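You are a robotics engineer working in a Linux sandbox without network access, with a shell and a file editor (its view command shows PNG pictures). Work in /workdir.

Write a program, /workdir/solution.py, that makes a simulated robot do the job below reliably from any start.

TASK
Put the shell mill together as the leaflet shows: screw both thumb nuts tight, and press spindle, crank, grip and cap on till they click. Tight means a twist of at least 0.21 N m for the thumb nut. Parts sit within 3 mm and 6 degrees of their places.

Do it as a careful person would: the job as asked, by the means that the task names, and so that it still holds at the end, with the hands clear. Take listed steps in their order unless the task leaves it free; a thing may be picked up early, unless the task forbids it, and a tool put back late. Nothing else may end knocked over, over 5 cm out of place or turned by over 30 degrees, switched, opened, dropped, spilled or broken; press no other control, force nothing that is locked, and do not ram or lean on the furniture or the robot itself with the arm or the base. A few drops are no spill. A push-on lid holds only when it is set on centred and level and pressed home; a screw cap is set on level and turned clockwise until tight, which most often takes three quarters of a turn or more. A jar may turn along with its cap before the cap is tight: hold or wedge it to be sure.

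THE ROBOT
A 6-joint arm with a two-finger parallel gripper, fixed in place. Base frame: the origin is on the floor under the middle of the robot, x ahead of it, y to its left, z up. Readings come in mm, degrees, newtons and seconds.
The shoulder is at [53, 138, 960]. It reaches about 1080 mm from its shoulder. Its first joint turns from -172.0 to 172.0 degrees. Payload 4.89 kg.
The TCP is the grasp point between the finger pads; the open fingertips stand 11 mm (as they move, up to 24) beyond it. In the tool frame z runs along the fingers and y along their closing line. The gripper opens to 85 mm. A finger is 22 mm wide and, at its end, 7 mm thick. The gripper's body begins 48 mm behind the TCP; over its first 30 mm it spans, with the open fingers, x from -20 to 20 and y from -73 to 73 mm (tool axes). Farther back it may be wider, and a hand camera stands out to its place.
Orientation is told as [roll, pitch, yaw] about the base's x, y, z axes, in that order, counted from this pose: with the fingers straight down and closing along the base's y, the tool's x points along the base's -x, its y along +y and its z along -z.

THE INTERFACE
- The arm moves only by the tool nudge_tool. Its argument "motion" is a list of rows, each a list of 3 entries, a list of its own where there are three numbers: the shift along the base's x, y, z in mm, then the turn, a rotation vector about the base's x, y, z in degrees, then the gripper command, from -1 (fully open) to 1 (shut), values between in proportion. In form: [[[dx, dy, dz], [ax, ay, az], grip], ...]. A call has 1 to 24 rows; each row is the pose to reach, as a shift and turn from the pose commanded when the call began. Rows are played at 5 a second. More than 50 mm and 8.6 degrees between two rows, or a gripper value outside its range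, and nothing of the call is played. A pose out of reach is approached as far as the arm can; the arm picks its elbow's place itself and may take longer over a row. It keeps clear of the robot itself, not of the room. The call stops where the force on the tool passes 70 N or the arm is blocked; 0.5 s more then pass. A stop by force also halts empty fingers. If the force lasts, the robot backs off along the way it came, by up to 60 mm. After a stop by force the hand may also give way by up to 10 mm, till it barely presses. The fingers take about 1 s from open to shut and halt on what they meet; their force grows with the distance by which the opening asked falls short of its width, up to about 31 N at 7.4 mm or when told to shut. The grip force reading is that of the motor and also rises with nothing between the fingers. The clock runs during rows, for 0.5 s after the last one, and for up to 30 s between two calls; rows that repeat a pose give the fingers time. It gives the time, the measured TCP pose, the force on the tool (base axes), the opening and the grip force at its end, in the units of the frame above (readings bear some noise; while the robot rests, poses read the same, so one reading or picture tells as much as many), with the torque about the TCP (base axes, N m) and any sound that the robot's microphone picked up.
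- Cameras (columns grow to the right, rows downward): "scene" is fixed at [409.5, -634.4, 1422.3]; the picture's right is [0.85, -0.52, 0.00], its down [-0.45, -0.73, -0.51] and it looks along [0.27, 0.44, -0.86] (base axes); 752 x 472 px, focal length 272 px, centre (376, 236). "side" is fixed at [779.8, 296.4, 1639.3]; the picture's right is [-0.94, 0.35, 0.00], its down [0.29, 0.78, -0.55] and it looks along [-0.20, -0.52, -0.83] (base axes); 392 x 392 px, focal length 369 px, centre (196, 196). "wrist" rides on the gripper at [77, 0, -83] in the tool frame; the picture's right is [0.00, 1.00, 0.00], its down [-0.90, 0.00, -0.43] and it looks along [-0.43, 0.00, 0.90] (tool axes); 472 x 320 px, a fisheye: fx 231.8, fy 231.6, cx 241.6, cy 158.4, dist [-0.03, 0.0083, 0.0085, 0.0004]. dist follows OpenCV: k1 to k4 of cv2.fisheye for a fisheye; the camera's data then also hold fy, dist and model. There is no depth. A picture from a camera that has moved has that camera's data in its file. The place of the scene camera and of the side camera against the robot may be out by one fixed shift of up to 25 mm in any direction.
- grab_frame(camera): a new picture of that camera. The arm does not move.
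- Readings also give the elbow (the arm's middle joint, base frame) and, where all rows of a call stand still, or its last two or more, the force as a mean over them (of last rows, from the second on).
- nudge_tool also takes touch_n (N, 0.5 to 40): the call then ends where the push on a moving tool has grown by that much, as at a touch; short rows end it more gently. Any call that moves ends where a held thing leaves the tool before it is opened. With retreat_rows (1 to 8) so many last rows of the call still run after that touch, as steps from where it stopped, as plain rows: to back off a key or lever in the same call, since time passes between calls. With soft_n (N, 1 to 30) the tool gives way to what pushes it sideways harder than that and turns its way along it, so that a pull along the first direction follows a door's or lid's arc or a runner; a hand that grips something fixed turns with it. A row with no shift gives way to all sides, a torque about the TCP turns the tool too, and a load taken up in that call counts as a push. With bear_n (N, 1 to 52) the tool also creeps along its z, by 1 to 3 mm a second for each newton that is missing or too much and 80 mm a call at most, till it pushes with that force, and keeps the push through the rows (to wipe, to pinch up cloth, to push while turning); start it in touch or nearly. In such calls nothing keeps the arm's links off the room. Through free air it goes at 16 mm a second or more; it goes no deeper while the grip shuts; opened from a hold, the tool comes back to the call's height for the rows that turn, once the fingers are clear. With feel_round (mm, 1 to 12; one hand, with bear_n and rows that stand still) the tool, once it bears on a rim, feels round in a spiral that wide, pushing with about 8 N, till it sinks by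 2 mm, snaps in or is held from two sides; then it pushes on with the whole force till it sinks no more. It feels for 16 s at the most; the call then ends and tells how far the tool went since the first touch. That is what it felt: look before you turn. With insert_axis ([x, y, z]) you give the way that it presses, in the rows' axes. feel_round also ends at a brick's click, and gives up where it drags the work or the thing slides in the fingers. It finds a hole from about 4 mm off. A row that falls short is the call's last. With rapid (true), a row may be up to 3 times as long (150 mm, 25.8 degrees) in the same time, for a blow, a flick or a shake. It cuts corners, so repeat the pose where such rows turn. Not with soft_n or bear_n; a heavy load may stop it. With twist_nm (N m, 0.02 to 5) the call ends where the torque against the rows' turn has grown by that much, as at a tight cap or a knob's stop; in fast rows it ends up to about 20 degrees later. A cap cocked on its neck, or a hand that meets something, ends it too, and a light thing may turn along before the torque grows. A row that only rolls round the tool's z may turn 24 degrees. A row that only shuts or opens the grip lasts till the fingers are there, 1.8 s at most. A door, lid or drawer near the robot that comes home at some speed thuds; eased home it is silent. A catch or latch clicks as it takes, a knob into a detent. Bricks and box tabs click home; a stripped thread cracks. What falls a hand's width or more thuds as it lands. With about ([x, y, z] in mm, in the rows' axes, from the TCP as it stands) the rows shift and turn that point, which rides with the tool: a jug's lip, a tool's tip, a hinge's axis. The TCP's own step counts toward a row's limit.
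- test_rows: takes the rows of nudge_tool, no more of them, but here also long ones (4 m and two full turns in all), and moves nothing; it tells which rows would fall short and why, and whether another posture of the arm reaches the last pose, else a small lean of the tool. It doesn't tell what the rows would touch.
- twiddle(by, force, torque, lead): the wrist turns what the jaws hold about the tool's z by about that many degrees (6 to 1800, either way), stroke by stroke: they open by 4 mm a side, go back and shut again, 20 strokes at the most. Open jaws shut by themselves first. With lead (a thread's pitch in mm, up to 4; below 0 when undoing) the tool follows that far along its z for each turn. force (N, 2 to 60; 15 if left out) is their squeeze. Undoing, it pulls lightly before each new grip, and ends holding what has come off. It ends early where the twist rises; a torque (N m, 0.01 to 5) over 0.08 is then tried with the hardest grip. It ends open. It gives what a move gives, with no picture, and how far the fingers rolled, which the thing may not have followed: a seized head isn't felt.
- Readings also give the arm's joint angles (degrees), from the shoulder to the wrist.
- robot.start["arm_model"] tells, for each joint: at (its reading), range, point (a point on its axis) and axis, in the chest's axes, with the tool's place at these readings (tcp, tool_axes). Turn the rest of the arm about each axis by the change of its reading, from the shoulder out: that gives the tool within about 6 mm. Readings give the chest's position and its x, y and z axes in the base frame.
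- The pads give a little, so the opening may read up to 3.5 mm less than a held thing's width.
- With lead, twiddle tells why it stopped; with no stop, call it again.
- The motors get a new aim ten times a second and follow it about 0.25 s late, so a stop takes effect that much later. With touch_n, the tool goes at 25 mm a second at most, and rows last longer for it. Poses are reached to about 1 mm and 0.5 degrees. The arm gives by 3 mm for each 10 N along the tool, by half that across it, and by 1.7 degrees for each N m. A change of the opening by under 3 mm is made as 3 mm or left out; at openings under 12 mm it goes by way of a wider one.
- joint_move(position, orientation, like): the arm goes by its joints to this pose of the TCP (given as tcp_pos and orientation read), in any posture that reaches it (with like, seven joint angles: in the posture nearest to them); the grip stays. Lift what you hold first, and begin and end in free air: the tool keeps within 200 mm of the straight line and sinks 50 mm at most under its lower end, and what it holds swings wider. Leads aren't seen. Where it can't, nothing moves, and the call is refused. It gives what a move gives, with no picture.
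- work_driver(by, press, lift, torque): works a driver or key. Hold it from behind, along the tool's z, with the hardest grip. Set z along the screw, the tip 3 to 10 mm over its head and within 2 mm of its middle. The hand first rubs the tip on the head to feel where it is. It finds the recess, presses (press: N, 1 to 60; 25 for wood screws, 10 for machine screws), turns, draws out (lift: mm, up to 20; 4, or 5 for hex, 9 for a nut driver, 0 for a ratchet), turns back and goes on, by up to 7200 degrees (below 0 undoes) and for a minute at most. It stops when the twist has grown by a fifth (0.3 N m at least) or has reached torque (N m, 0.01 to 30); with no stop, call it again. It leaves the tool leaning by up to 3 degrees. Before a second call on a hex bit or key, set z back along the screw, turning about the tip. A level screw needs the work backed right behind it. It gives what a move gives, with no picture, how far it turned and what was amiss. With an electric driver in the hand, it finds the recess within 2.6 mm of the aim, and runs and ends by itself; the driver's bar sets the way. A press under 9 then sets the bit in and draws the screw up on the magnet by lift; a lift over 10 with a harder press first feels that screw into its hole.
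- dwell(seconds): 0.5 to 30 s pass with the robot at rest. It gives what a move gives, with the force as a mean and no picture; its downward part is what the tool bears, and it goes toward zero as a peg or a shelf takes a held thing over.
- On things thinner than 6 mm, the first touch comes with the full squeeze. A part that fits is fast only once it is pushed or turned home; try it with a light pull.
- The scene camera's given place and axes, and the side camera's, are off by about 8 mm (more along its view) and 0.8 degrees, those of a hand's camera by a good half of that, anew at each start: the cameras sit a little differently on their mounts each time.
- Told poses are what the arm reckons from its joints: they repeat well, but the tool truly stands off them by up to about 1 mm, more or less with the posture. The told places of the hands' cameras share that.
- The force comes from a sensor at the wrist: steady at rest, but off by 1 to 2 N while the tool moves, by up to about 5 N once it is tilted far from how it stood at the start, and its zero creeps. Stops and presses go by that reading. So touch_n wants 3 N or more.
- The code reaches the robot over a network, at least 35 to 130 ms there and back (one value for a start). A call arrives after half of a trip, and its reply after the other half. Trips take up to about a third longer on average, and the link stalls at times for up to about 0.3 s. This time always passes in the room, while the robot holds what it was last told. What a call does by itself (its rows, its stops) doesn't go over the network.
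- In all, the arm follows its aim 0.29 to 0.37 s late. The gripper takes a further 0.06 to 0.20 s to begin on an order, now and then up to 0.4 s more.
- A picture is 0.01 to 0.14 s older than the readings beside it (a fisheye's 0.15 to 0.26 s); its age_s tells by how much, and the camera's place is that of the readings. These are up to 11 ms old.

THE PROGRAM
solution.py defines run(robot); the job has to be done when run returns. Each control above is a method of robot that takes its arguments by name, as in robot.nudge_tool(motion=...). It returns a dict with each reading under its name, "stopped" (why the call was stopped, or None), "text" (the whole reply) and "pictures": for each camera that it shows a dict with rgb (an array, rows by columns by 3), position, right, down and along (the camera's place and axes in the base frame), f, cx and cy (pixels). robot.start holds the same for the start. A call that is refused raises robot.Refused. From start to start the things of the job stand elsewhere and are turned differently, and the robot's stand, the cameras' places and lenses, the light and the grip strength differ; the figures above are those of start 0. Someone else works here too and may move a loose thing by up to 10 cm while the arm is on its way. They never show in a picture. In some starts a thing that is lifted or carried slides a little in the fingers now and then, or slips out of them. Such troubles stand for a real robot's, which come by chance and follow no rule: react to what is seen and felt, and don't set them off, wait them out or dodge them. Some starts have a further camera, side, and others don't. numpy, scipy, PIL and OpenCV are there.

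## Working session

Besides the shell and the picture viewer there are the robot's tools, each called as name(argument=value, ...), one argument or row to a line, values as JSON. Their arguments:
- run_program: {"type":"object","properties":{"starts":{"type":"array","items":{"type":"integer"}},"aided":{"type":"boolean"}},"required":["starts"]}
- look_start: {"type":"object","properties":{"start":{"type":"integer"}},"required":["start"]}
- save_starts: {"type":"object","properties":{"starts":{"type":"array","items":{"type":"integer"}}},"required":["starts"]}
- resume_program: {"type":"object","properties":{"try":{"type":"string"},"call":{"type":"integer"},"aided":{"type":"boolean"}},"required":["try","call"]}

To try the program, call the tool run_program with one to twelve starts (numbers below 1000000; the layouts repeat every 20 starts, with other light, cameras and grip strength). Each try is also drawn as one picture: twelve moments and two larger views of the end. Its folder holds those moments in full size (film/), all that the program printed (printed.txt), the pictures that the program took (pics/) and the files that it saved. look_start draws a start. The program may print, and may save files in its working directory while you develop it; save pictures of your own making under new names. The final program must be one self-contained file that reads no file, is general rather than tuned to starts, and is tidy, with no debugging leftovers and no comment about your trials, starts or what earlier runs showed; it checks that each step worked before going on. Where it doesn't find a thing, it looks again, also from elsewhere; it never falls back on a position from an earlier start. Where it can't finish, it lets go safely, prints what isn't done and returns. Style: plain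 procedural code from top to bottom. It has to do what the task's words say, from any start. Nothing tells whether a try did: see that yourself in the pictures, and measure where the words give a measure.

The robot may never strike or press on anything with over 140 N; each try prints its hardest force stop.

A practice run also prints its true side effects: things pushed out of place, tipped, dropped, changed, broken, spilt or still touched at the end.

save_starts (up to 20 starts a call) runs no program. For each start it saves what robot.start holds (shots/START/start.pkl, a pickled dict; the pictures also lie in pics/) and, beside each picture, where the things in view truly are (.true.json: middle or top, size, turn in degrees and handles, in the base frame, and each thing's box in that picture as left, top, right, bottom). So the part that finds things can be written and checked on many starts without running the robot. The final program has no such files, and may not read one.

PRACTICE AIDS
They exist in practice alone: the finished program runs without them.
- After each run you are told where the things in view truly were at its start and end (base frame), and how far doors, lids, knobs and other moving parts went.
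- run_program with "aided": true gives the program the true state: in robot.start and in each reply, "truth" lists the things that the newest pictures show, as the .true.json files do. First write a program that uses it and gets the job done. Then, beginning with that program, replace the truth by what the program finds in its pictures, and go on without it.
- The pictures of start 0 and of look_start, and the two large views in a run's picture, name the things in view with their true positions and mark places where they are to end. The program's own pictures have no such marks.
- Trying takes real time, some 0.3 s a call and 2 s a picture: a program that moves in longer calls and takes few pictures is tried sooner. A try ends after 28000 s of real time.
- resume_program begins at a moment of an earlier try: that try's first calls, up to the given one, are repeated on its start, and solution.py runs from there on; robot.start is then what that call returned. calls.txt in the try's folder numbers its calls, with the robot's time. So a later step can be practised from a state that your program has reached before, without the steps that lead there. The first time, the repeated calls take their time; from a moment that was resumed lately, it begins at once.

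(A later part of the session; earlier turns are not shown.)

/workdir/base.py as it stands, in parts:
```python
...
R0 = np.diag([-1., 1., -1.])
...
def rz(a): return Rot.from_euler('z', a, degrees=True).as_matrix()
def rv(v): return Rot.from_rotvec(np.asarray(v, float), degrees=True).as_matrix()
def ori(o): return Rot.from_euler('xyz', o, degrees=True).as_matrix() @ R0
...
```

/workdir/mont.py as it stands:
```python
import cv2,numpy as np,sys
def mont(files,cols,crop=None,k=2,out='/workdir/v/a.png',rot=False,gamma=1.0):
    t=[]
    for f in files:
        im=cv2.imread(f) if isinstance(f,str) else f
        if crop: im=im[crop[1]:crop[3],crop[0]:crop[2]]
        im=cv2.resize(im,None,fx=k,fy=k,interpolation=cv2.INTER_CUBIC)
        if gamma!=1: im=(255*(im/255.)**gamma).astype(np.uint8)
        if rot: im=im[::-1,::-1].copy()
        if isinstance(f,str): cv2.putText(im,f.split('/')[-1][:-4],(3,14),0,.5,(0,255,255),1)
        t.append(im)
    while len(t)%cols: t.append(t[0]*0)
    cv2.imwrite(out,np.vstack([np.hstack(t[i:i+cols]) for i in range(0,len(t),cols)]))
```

View /workdir/v/a.png

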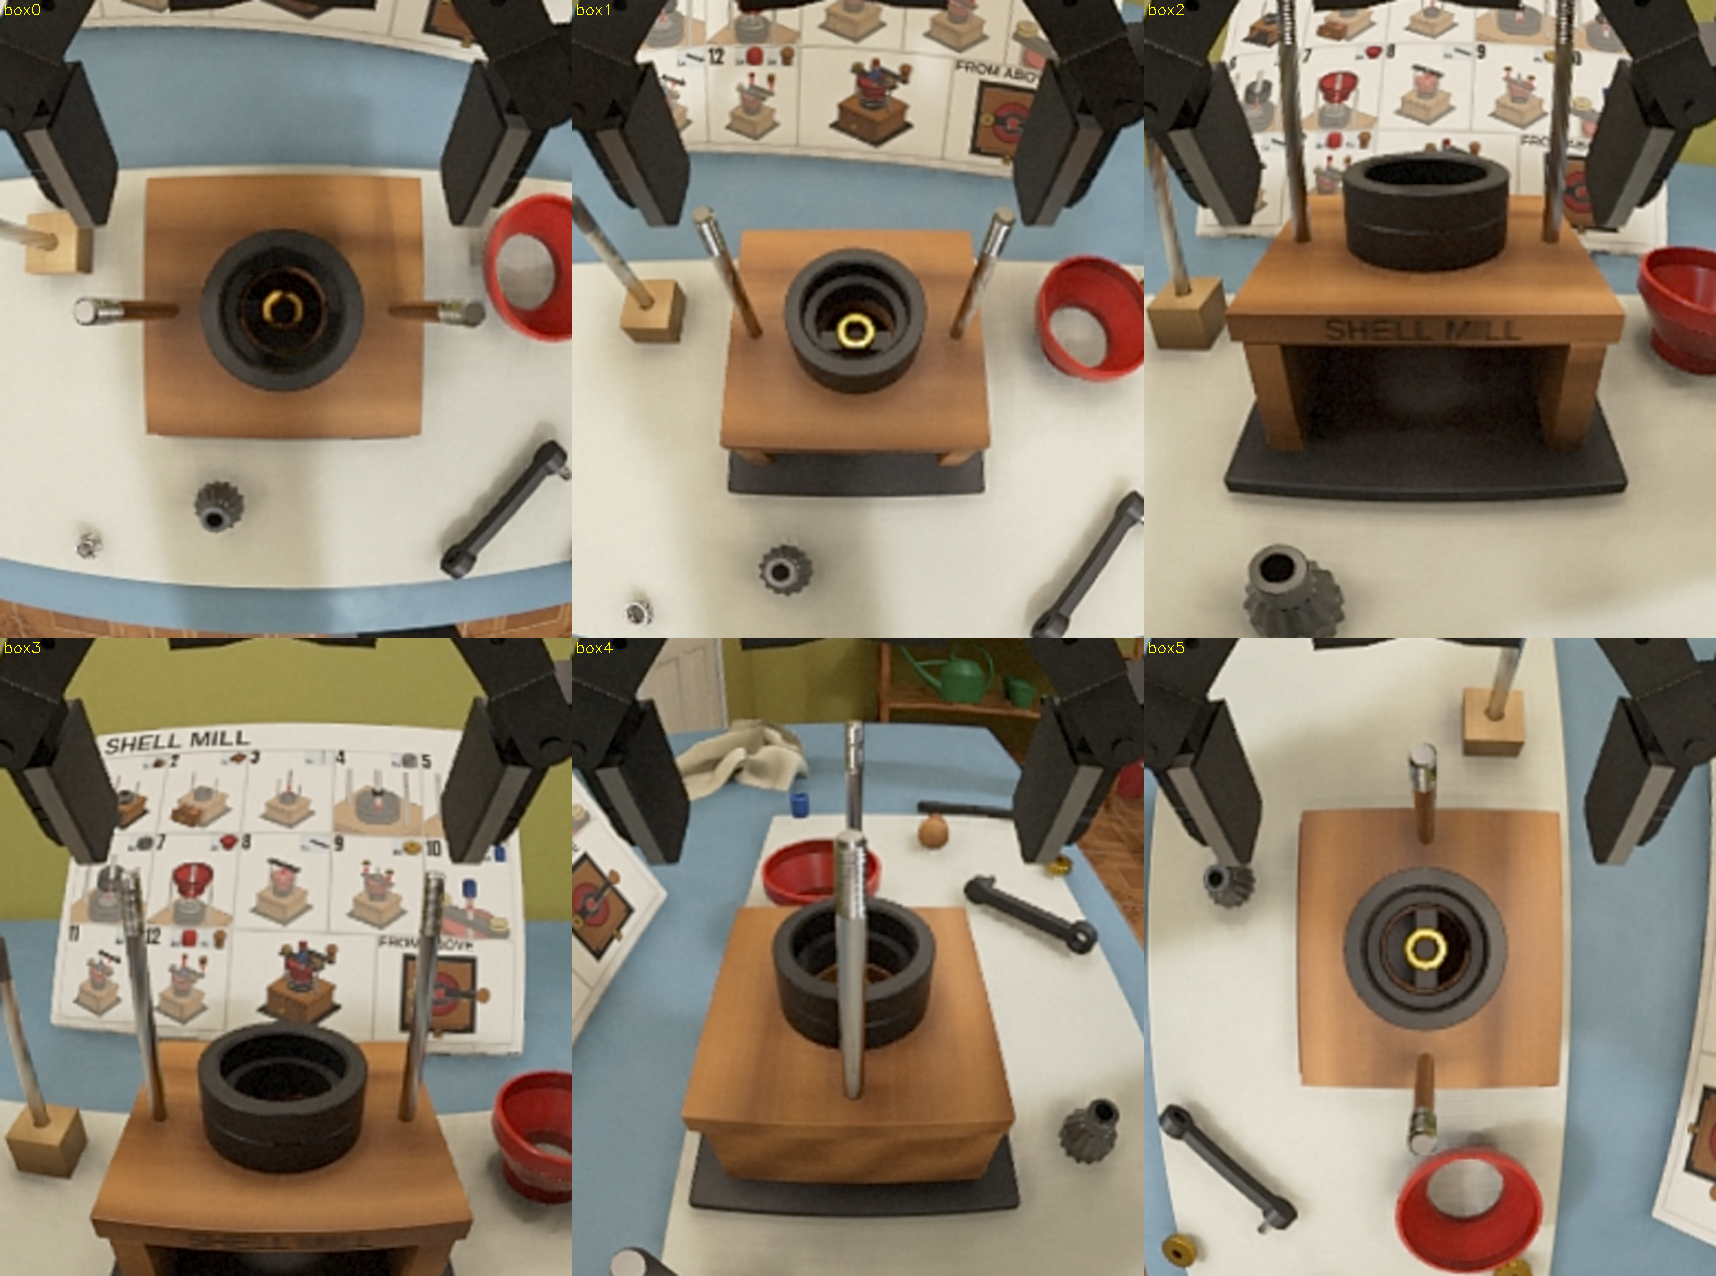

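View /workdir/v/b.png

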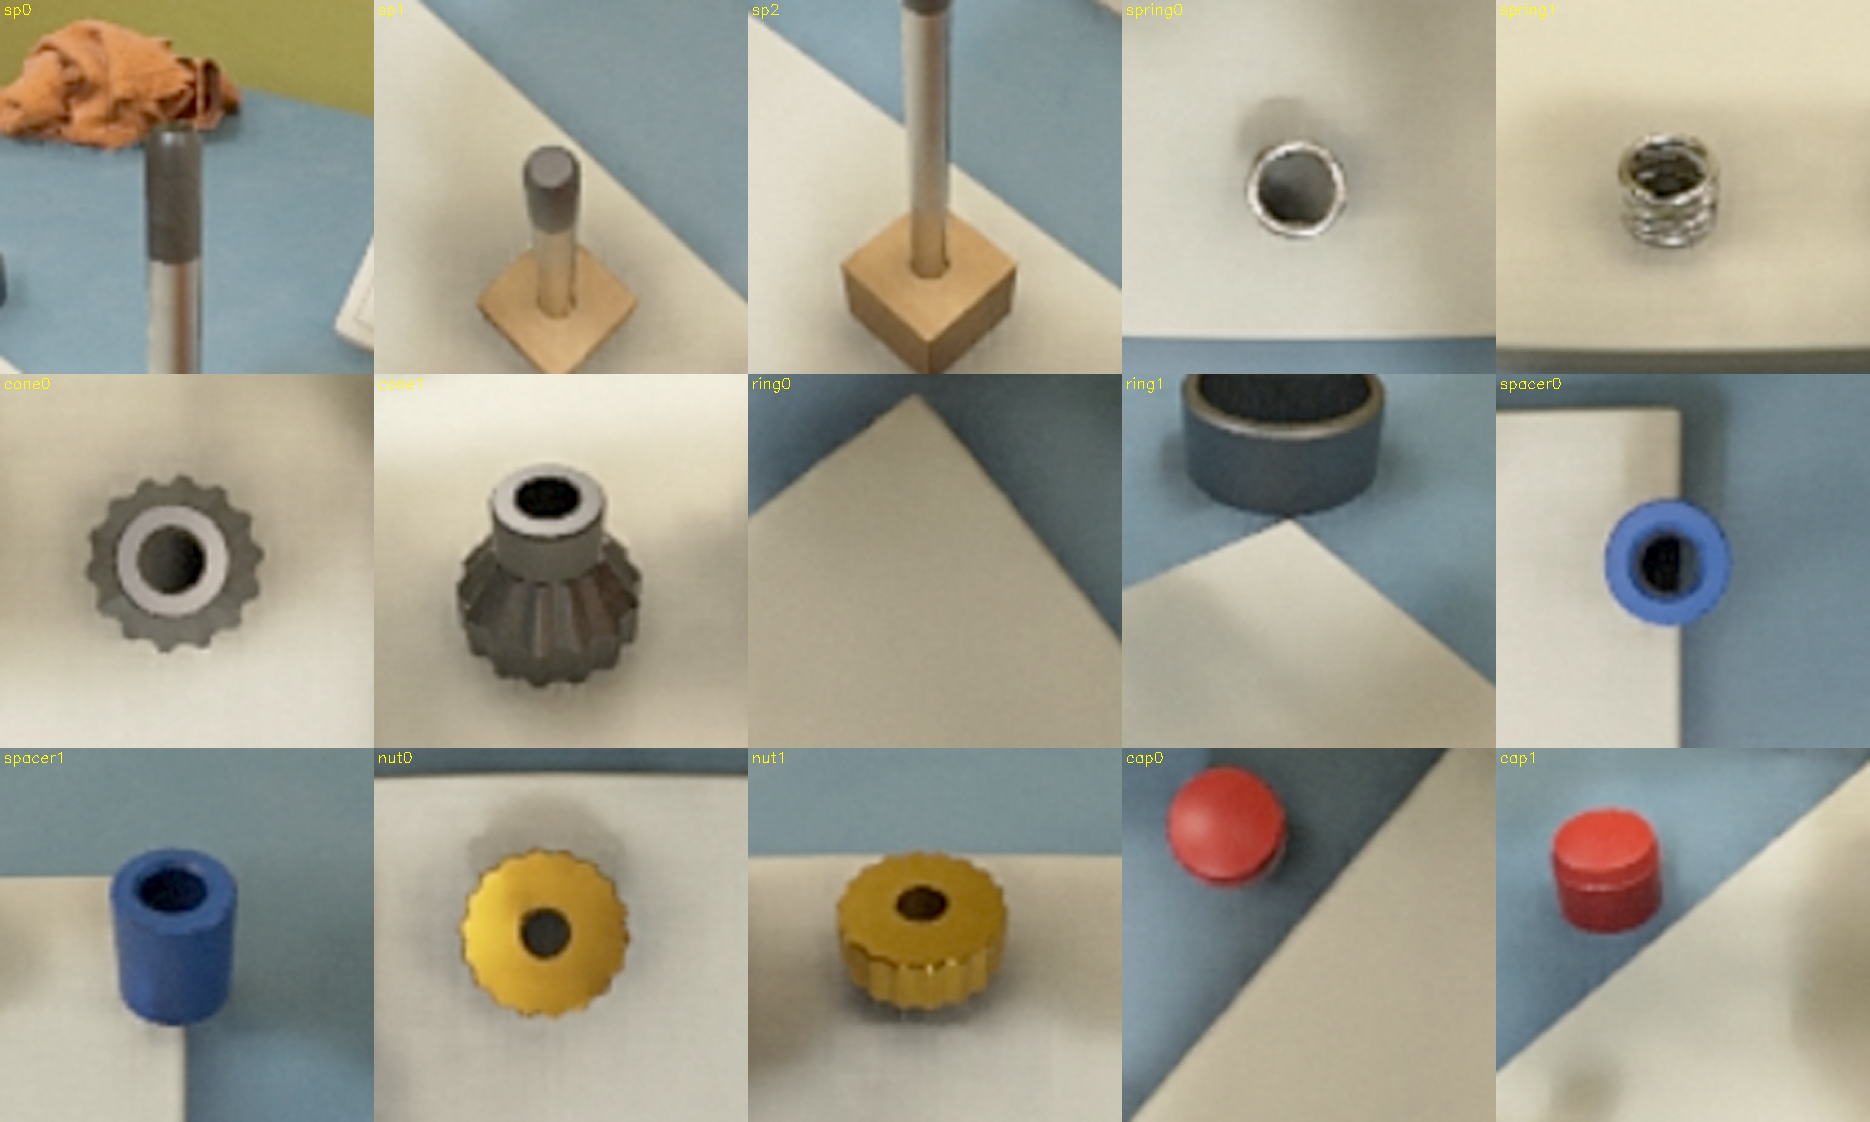

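View /workdir/v/c.png

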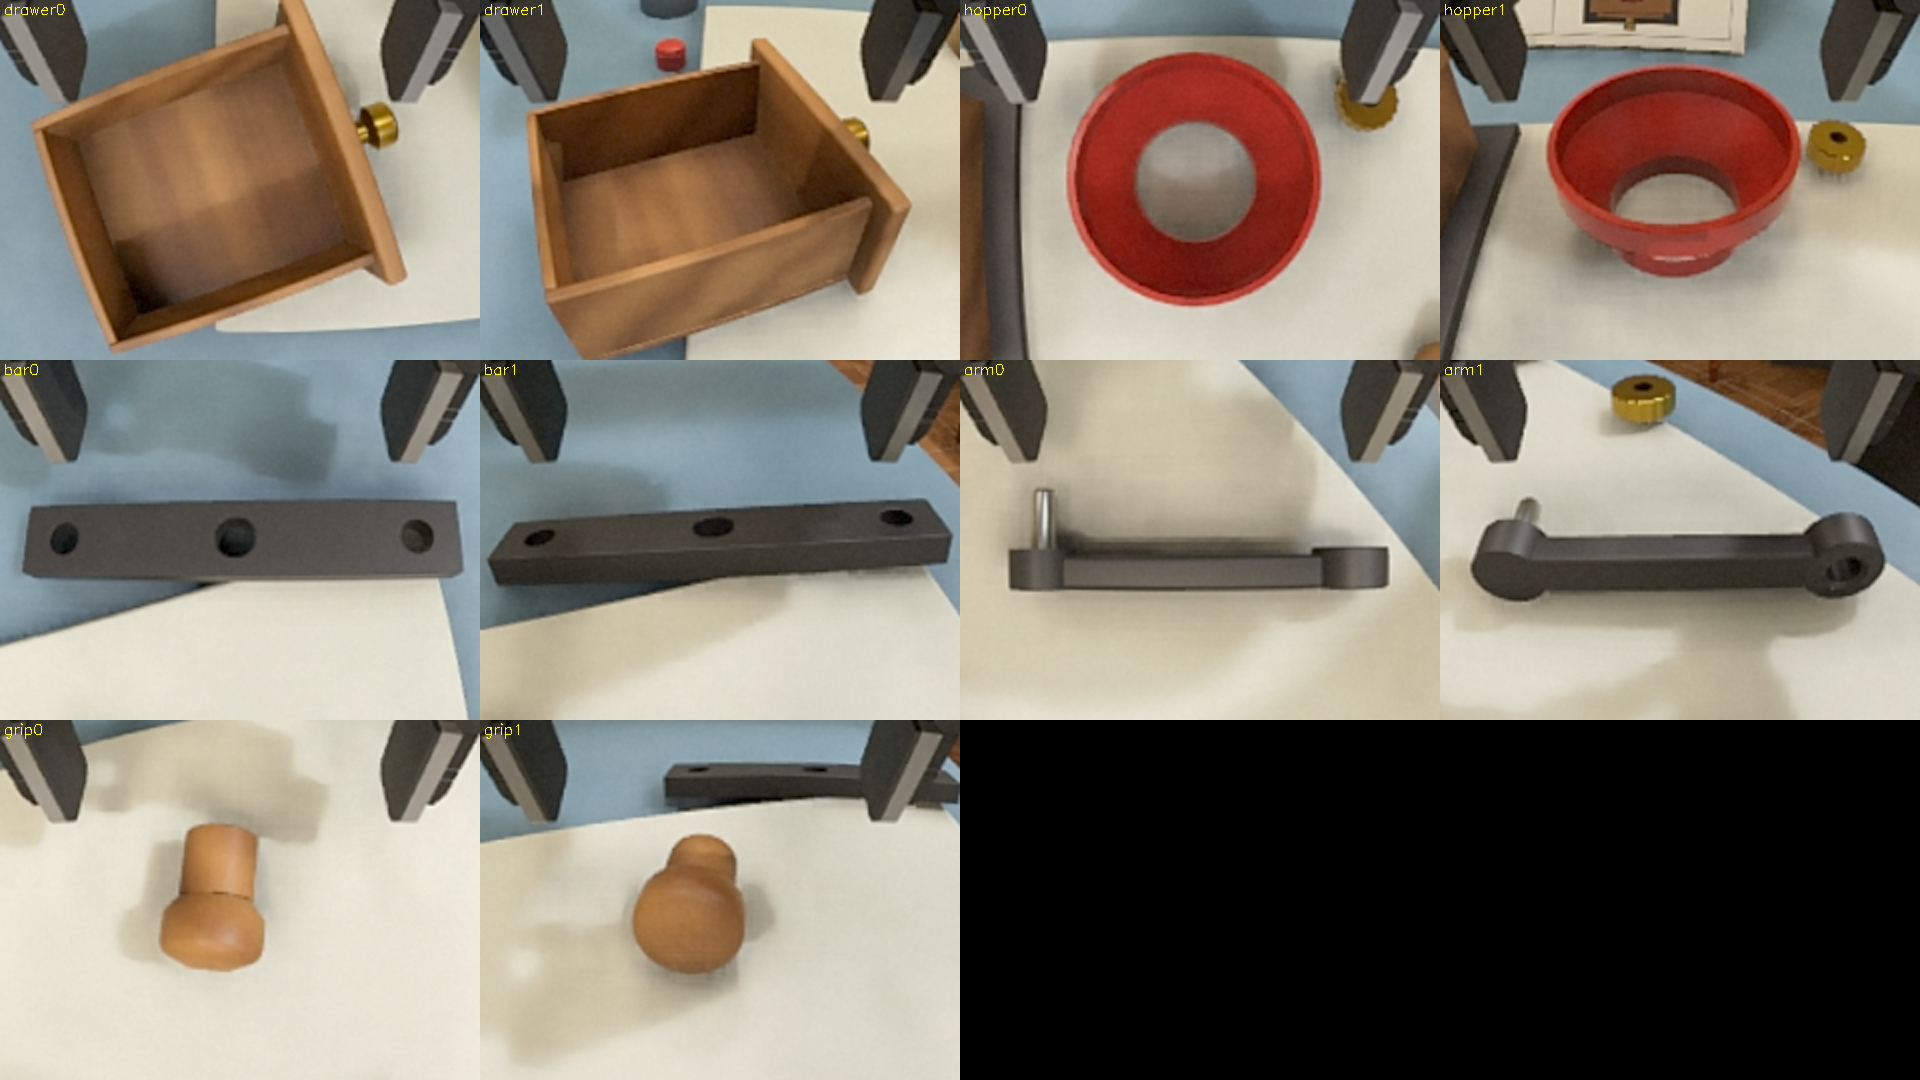

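```bash
cd /workdir; cat > ba.py <<'E'
from base import *; from cam import *
import glob, itertools
from scipy.optimize import least_squares
fs=sorted(glob.glob('runs/005_start0/*.pkl'))+sorted(glob.glob('runs/003_start0/*.pkl'))
V=[pickle.load(open(f,'rb')) for f in fs]
for (pic,r),f in list(zip(V,fs))[:4]:
    R=ori(r['orientation']); C=np.stack([pic['right'],pic['down'],pic['along']],1)
    print(f,R.T@(pic['position']-r['tcp_pos']),(R.T@C).T.round(4).tolist(),pic['age_s'])
sift=cv2.SIFT_create(contrastThreshold=0.02)
mask=np.zeros((320,472),np.uint8); cv2.circle(mask,(241,158),235,255,-1); mask[185:]=0; mask[185:280,185:310]=255
K=[sift.detectAndCompute(cv2.cvtColor(p['rgb'],cv2.COLOR_RGB2GRAY),mask) for p,_ in V]
def rays(uv,q):
    x=(uv[:,0]-241.6-q[0])/(231.8+q[2]); y=(uv[:,1]-158.4-q[1])/(231.6+q[2]); td=np.hypot(x,y); t=td.copy(); k=np.array([-.03+q[3],.0083,.0085,.0004])
    for _ in range(6):
        t2=t*t; t=td/(1+t2*(k[0]+t2*(k[1]+t2*(k[2]+t2*k[3]))))
    return np.stack([np.sin(t)*x/td,np.sin(t)*y/td,np.cos(t)],1)
M=[]
bf=cv2.BFMatcher()
for i,j in itertools.combinations(range(len(V)),2):
    if np.linalg.norm(V[i][0]['position']-V[j][0]['position'])<30: continue
    for a,b in bf.knnMatch(K[i][1],K[j][1],k=2):
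        if a.distance<.7*b.distance: M.append((i,j,*K[i][0][a.queryIdx].pt,*K[j][0][a.trainIdx].pt))
M=np.array(M); I=M[:,0].astype(int); J=M[:,1].astype(int); M[:,2:]-=.25
Cs=np.array([np.stack([p['right'],p['down'],p['along']],1) for p,_ in V]); Ps=np.array([p['position'] for p,_ in V])
def res(x,sel,full=False):
    q=np.r_[x[6:],np.zeros(10-len(x))]
    C=Cs@rv(x[3:6]); P=Ps+Cs@x[:3]
    a=np.einsum('nij,nj->ni',C[I[sel]],rays(M[sel,2:4],q)); b=np.einsum('nij,nj->ni',C[J[sel]],rays(M[sel,4:6],q))
    t=P[J[sel]]-P[I[sel]]; t/=np.linalg.norm(t,axis=1)[:,None]
    e=np.sum(np.cross(a,b)*t,1)/np.sqrt(np.sum(np.cross(a,t)**2+np.cross(b,t)**2,1))
    return e*232
sel=np.abs(res(np.zeros(6),slice(None)))<8; print(len(M),sel.sum())
x=np.zeros(6)
for th in (3,1.5,1):
    x=least_squares(res,x,args=(sel,),loss='cauchy',f_scale=th/3).x; e=res(x,slice(None)); sel=np.abs(e)<th; print(x.round(3),sel.sum(),np.median(np.abs(e[sel])))
y=least_squares(res,np.r_[x,0,0,0,0],args=(sel,),loss='cauchy',f_scale=.3).x; print(y.round(3),np.median(np.abs(res(y,sel))))
np.save('cal0.npy',x)
E
python3 ba.py
```

```text
Traceback (most recent call last):
  File "/workdir/ba.py", line 7, in <module>
    R=ori(r['orientation']); C=np.stack([pic['right'],pic['down'],pic['along']],1)
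          ~^^^^^^^^^^^^^^^
KeyError: 'orientation'
```

```bash
cd /workdir; python3 -c "
from mont import *
mont([f'shots/{i}/pics/000_side.png' for i in range(20)],5,None,1,out='v/b.png')
"
```

```text
(no output)
```

View /workdir/v/b.png

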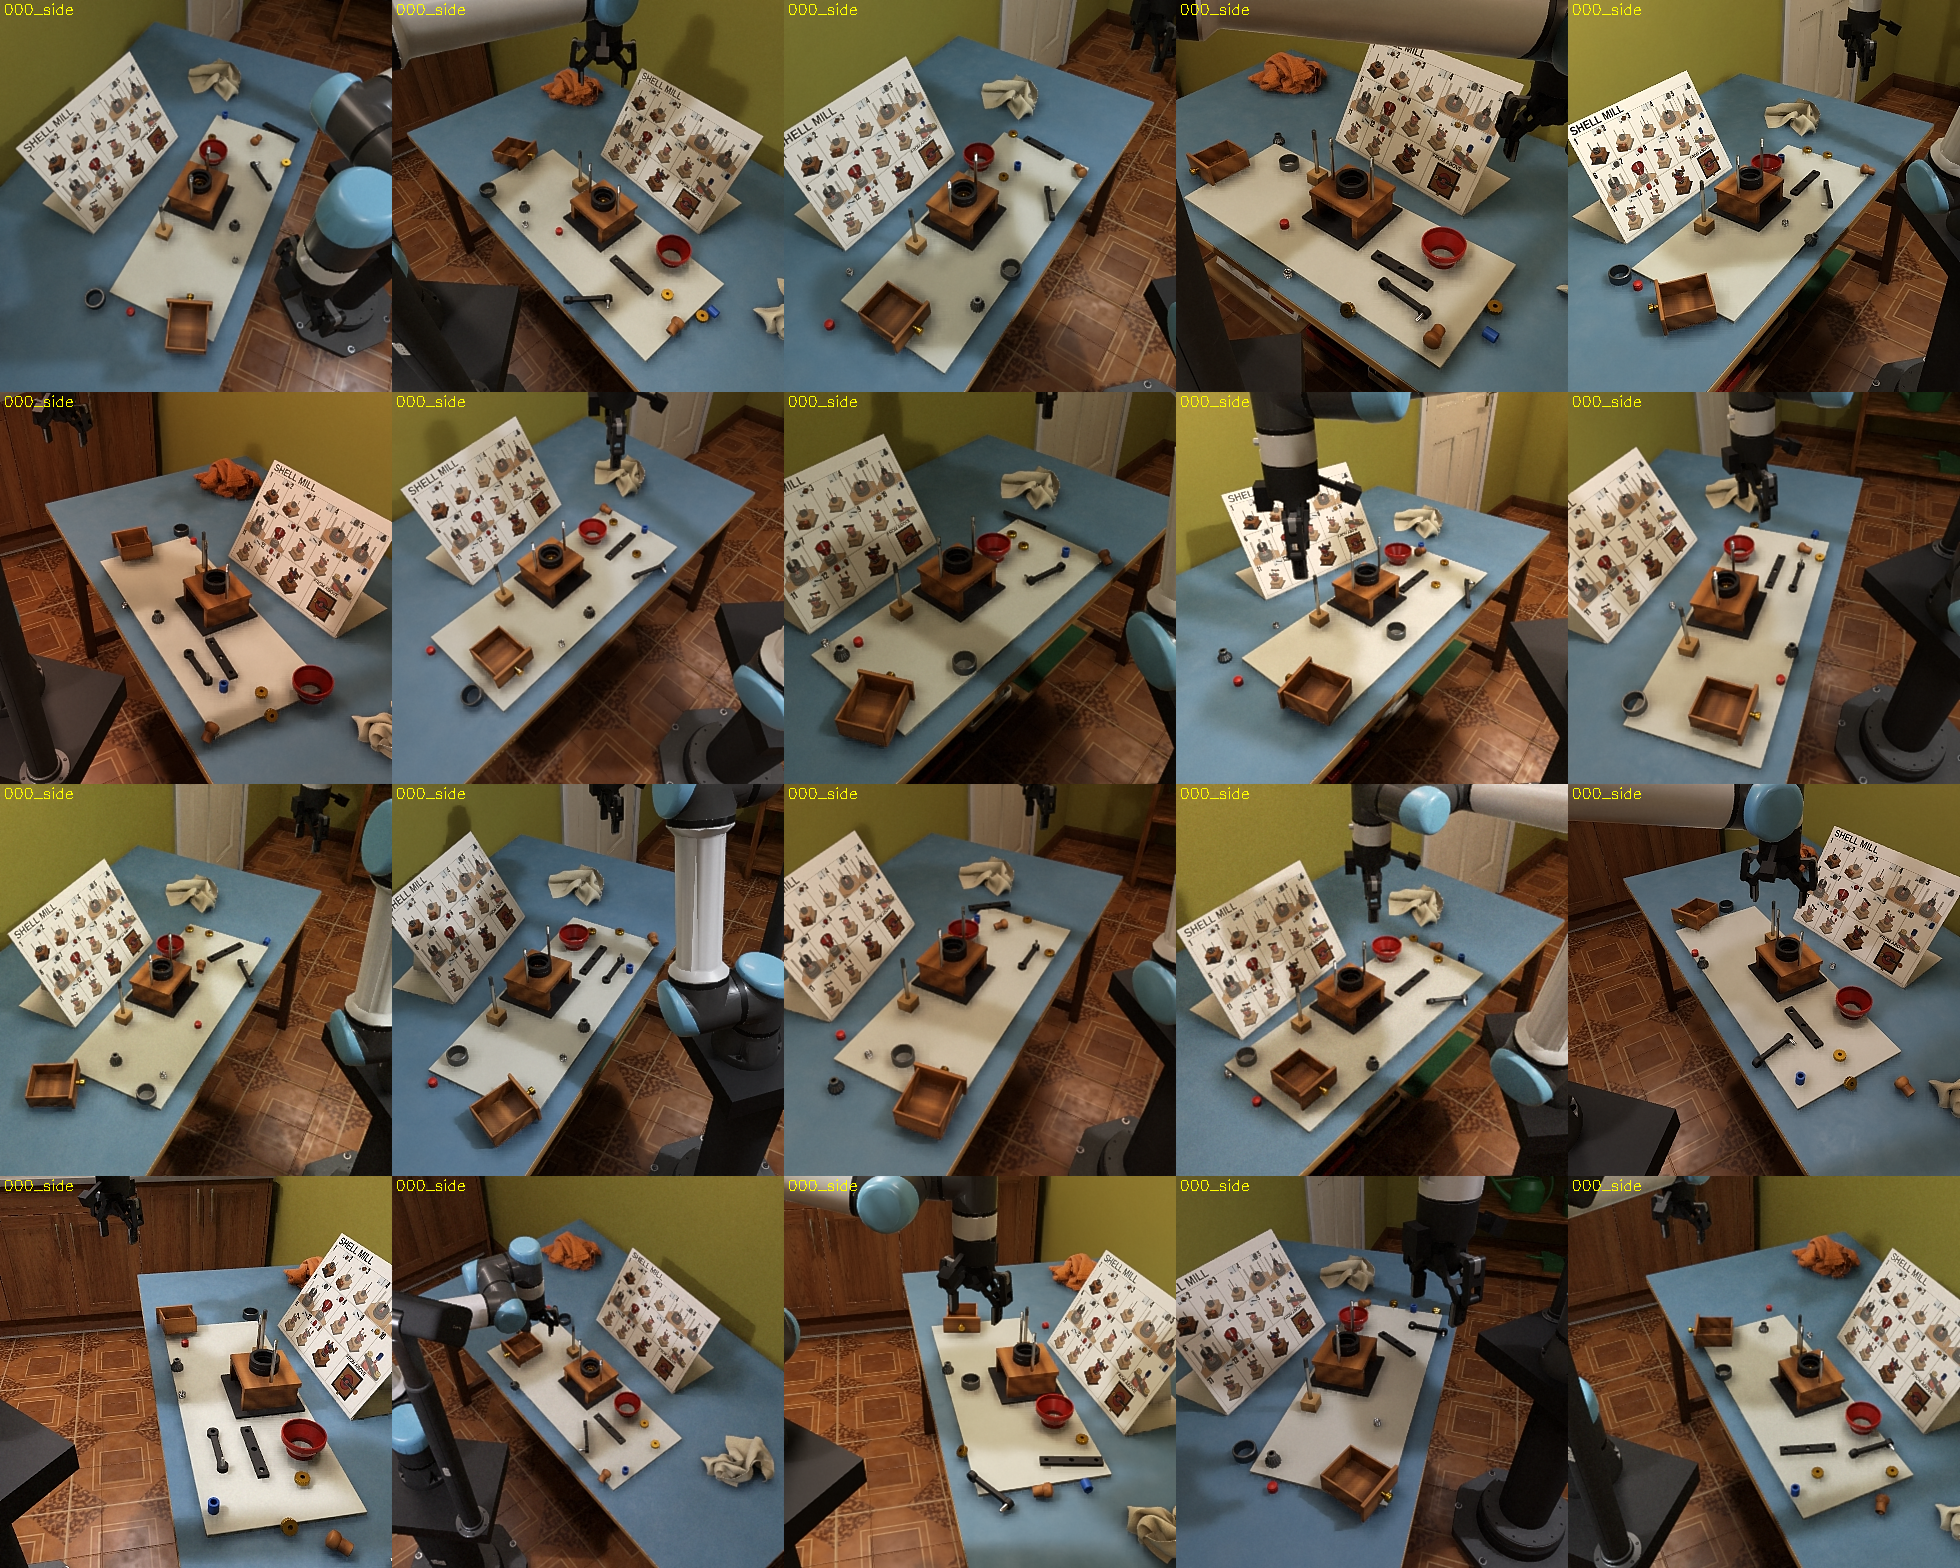

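```bash
cd /workdir; python3 - <<'E'
import pickle,numpy as np
from base import *
p,r=pickle.load(open('runs/005_start0/box0.pkl','rb')); print({k:v for k,v in r.items() if k!='truth'})
for s in range(6):
    r=pickle.load(open(f'shots/{s}/start.pkl','rb')); pic=r['pictures']['wrist']
    R=ori(r['orientation']); C=np.stack([pic['right'],pic['down'],pic['along']],1)
    print((R.T@(pic['position']-r['tcp_pos'])).round(2),(R.T@C).T.round(4).tolist(),pic['cx'],pic['cy'],pic['dist'])
E
sed -i '/^for (pic,r),f/,+2d' ba.py; python3 ba.py
```

```text
{'stopped': None, 'text': 'taken', 'taken': ''}
[ 77.15   0.55 -83.66] [[0.0011, 1.0, 0.0004], [-0.9019, 0.0012, -0.4319], [-0.4319, 0.0001, 0.9019]] 241.6 158.4 [-0.03    0.0083  0.0085  0.0004]
[ 77.6  -0.6 -83.5] [[-0.0011, 1.0, -0.0009], [-0.9027, -0.0013, -0.4301], [-0.4301, 0.0003, 0.9027]] 241.6 158.4 [-0.03    0.0083  0.0085  0.0004]
[ 77.2   -0.55 -83.1 ] [[0.0008, 1.0, -0.0006], [-0.9021, 0.0005, -0.4317], [-0.4317, 0.0009, 0.9021]] 241.6 158.4 [-0.03    0.0083  0.0085  0.0004]
[ 76.1   -0.65 -83.3 ] [[-0.0011, 1.0, -0.0003], [-0.9039, -0.0011, -0.4277], [-0.4277, -0.0001, 0.9039]] 241.6 158.4 [-0.03    0.0083  0.0085  0.0004]
[ 77.6  -0.2 -83.6] [[-0.0011, 1.0, -0.0001], [-0.903, -0.0011, -0.4295], [-0.4295, -0.0004, 0.903]] 241.6 158.4 [-0.03    0.0083  0.0085  0.0004]
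[ 77.6    0.39 -83.4 ] [[-0.0012, 1.0, 0.0022], [-0.9023, -0.0002, -0.4311], [-0.4311, -0.0024, 0.9023]] 241.6 158.4 [-0.03    0.0083  0.0085  0.0004]
16467 10508
[-2.117  1.503 -5.616  0.488  0.024  0.08 ] 9823 0.22037667175044268
[-2.189  1.662 -5.665  0.504  0.033  0.086] 9480 0.20989415922318963
[-2.172  1.762 -5.694  0.513  0.034  0.088] 9222 0.203525507037573
[-2.296e+00  1.973e+00 -6.499e+00  3.290e-01 -1.600e-02  8.300e-02
 -2.530e-01  7.310e-01  7.460e-01 -2.000e-03] 0.19702207215190448
```

```bash
cd /workdir; cat > core0.py <<'E'
import numpy as np, cv2, pickle
from scipy.spatial.transform import Rotation as Rot
from scipy.optimize import least_squares
from base import rz, rv, ori, R0
def lathe(profile, at=(0,0,0), n=32, axes=np.eye(3)):
    a = np.arange(n)*2*np.pi/n
    v = np.array([[r*np.cos(t), r*np.sin(t), z] for r, z in profile for t in a])
    k = len(profile)
    q = [(i*n+j, i*n+(j+1)%n, (i+1)%k*n+(j+1)%n, (i+1)%k*n+j) for i in range(k) for j in range(n)]
    return v@np.asarray(axes).T+at, np.array(q)
def block(x0,x1,y0,y1,z0,z1):
    v=np.array([[x,y,z] for x in (x0,x1) for y in (y0,y1) for z in (z0,z1)],float)
    return v,np.array([(0,1,3,2),(4,6,7,5),(0,4,5,1),(2,3,7,6),(0,2,6,4),(1,5,7,3)])
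def verts(pieces): return np.vstack([p[0] for p in pieces])
def mesh(pieces):
    off=np.cumsum([0]+[len(p[0]) for p in pieces]); V=verts(pieces); Q=np.vstack([p[1]+o for p,o in zip(pieces,off)])
    N=np.cross(V[Q[:,2]]-V[Q[:,0]],V[Q[:,3]]-V[Q[:,1]]); A=np.linalg.norm(N,axis=1); Q=Q[A>1e-6]; N=N[A>1e-6]/A[A>1e-6,None]
    ed={}
    for f,q in enumerate(Q):
        for i in range(4): ed.setdefault(tuple(sorted((q[i],q[(i+1)%4]))),[]).append(f)
    E=np.array([[*e,*f] for e,f in ed.items() if len(f)==2 and np.linalg.norm(V[e[0]]-V[e[1]])>1e-3])
    return dict(V=V,Q=Q,N=N,E=E,sharp=np.sum(N[E[:,2]]*N[E[:,3]],1)<.6)
def hidden(m,P,eye,front):
    Q=m['Q'][front]; C=m['V'][Q]-eye; d=P-eye
    side=np.cross(C,np.roll(C,-1,1))
    inside=np.all((d@side.reshape(-1,3).T).reshape(len(P),-1,4)<=1e-9,2)
    N=m['N'][front]; t=np.sum(N*C[:,0],1)/np.minimum(d@N.T,-1e-9)
    return np.any(inside&(t<1-1.0/np.linalg.norm(d,axis=1)[:,None]),1)
def contour(m,eye,step):
    V,E=m['V'],m['E']; front=np.sum(m['N']*(eye-V[m['Q'][:,0]]),1)>0
    a,b=front[E[:,2]],front[E[:,3]]; use=(a!=b)|(a&m['sharp']); e=E[use]
    L=np.linalg.norm(V[e[:,1]]-V[e[:,0]],axis=1); c=np.cumsum(L); s=np.arange(step/2,c[-1],step); i=np.searchsorted(c,s); f=1-(c[i]-s)/L[i]
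    e=e[i]; P=V[e[:,0]]*(1-f[:,None])+V[e[:,1]]*f[:,None]; ok=~hidden(m,P,eye,front)
    return e[ok,:2],f[ok]
def view(pic,cal):
    C=np.stack([pic['right'],pic['down'],pic['along']],1)
    return dict(img=pic['rgb'].astype(np.float32),C=C@rv(cal[3:]),P=pic['position']+C@cal[:3],pic=pic)
def proj(v,P):
    pic=v['pic']; d=(P-v['P'])@v['C']; x,y,z=d[...,0],d[...,1],d[...,2]
    r=np.hypot(x,y)+1e-9; t=np.arctan2(r,z); k=pic['dist']; t2=t*t
    td=t*(1+t2*(k[0]+t2*(k[1]+t2*(k[2]+t2*k[3]))))
    return np.stack([pic['cx']+pic['f']*td*x/r,pic['cy']+pic['fy']*td*y/r],-1)
def edges(v,P,D,reach):
    uv=proj(v,P); t=proj(v,P+D*.1)-uv; t/=np.linalg.norm(t,axis=1)[:,None]+1e-12; n=t[:,::-1]*[1,-1]
    s=np.arange(-reach-1,reach+1.01,.5); g=(uv[:,None]+s[:,None]*n[:,None]).astype(np.float32)
    prof=sum(cv2.remap(v['img'],(g+k*t[:,None]).astype(np.float32),None,cv2.INTER_CUBIC) for k in (-1,0,1))/3
    G=np.linalg.norm(prof[:,2:]-prof[:,:-2],axis=2); s=s[1:-1]
    peak=(G[:,1:-1]>=G[:,2:])&(G[:,1:-1]>=G[:,:-2])
    j=np.argmax(peak*np.minimum(G[:,1:-1],60)*np.exp(-.5*(s[1:-1]/(.6*reach))**2),1)+1; i=np.arange(len(P))
    a,b,c=G[i,j-1],G[i,j],G[i,j+1]; off=s[j]+.25*(a-c)/np.minimum(a-2*b+c,-1e-6)
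    ok=peak[i,j-1]&(b>6)&(uv[:,0]>4)&(uv[:,0]<467)&(uv[:,1]>4)&(uv[:,1]<315)
    return uv+np.where(ok,off,0)[:,None]*n,n,ok*np.minimum(b/25,1)
def fit(build,dims,free,R,t,views,reaches=(5,4,3,2,2,1.5),step=1.5,rot=(1,1,1)):
    dims=dict(dims)
    for reach in reaches:
        m=mesh(build(dims)); obs=[]
        for v in views:
            e,f=contour(m,(v['P']-t)@R,step); W=m['V']@R.T+t; D=W[e[:,1]]-W[e[:,0]]
            obs.append((v,e,f,*edges(v,W[e[:,0]]+D*f[:,None],D/np.linalg.norm(D,axis=1)[:,None],reach)))
        def res(x):
            d=dict(dims); d.update({k:dims[k]+y for k,y in zip(free,x[6:])})
            W=verts(build(d))@(R@rv(x[3:6]*rot)).T+t+x[:3]
            return np.concatenate([w*np.sum((proj(v,W[e[:,0]]*(1-f[:,None])+W[e[:,1]]*f[:,None])-q)*n,1) for v,e,f,q,n,w in obs]+[x*.1])
        s=least_squares(res,np.zeros(6+len(free)),loss='cauchy',f_scale=reach/4,max_nfev=8); x=s.x
        dims.update({k:dims[k]+y for k,y in zip(free,x[6:])}); R=R@rv(x[3:6]*rot); t=t+x[:3]
    return dims,R,t,np.median(np.abs(s.fun[s.fun!=0]))
def overlay(m,R,t,v,size=380,margin=8):
    e,f=contour(m,(v['P']-t)@R,2.); W=m['V']@R.T+t; uv=proj(v,W[e[:,0]]*(1-f[:,None])+W[e[:,1]]*f[:,None])
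    c=(uv.max(0)+uv.min(0))/2; k=size/((uv.max(0)-uv.min(0)).max()+2*margin)
    A=np.array([[-k,0,size/2+k*c[0]],[0,-k,size/2+k*c[1]]])
    im=cv2.warpAffine((255*(v['img']/255)**.65).astype(np.uint8),A,(size,size),flags=cv2.INTER_CUBIC)[:,:,::-1].copy()
    for p in uv@A[:,:2].T+A[:,2]: cv2.circle(im,(int(p[0]*8),int(p[1]*8)),8,(0,255,0),-1,cv2.LINE_AA,3)
    return im
E
cat > dims.py <<'E'
from core0 import *
from mont import mont
cal=np.load('cal0.npy')
def L(*n): return [view(pickle.load(open(f'runs/005_start0/{x}.pkl','rb'))[0],cal) for x in n]
def cyl(r,z0,z1,at=(0,0,0),**k): return lathe([(0,z0),(r,z0),(r,z1),(0,z1)],at,**k)
def tube(ri,r,z0,z1,at=(0,0,0)): return lathe([(ri,z0),(r,z0),(r,z1),(ri,z1)],at)
def mill(d):
    return [block(-78,78,-d['b'],d['b'],0,d['h0']),block(-d['a'],d['a'],-d['a2'],d['a2'],d['h1'],d['h2']),
      block(-d['w'],-d['wi'],-d['w2'],d['w3'],d['h0'],d['h1']),block(d['wi'],d['w'],-d['w2'],d['w3'],d['h0'],d['h1']),
      lathe([(d['ri2'],d['h2']),(d['r'],d['h2']),(d['r'],d['h3']),(d['ri'],d['h3']),(d['ri'],d['h4']),(d['ri2'],d['h4'])]),
      tube(d['bi'],d['bo'],d['h5']-8,d['h5']),
      *[lathe([(0,d['h2']),(d['pr'],d['h2']),(d['pr'],d['h6']),(d['pr2'],d['h6']),(d['pr2'],d['h7']),(0,d['h7'])],(s*d['px'],0,0),16) for s in (-1,1)]]
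if __name__=='__main__':
    d=dict(b=78,h0=8,a=66,a2=62,h1=62,h2=72,w=60,wi=47,w2=58,w3=58,r=33,ri=25,ri2=20,h3=100,h4=88,bi=5.5,bo=9,h5=74,pr=4,pr2=4,h6=155,h7=178,px=52)
    vs=L('box0','box1','box2','box3','box4','box5')
    d,R,t,e=fit(mill,d,list(d),rz(-135),np.array([551.5,-254.5,750]),vs,reaches=(8,8,6,5,4,3,2,2,1.5),step=2.5,rot=(0,0,1))
    print({k:round(float(x),1) for k,x in d.items()},t,Rot.from_matrix(R).as_euler('xyz',degrees=True),e)
    mont([overlay(mesh(mill(d)),R,t,v,560) for v in vs],3,k=1)
E
time python3 dims.py
```

```text
{'b': 78.0, 'h0': 5.7, 'a': 65.8, 'a2': 60.2, 'h1': 59.2, 'h2': 70.9, 'w': 61.3, 'wi': 48.0, 'w2': 60.4, 'w3': 59.6, 'r': 32.9, 'ri': 25.7, 'ri2': 20.1, 'h3': 100.6, 'h4': 85.9, 'bi': 6.1, 'bo': 8.7, 'h5': 73.4, 'pr': 3.6, 'pr2': 3.8, 'h6': 153.1, 'h7': 174.0, 'px': 52.1} [ 551.2494034  -254.37042975  753.67584825] [   0.            0.         -135.10101223] 0.2568081724332345
real	0m5.389s
user	0m10.287s
sys	0m0.160s
```

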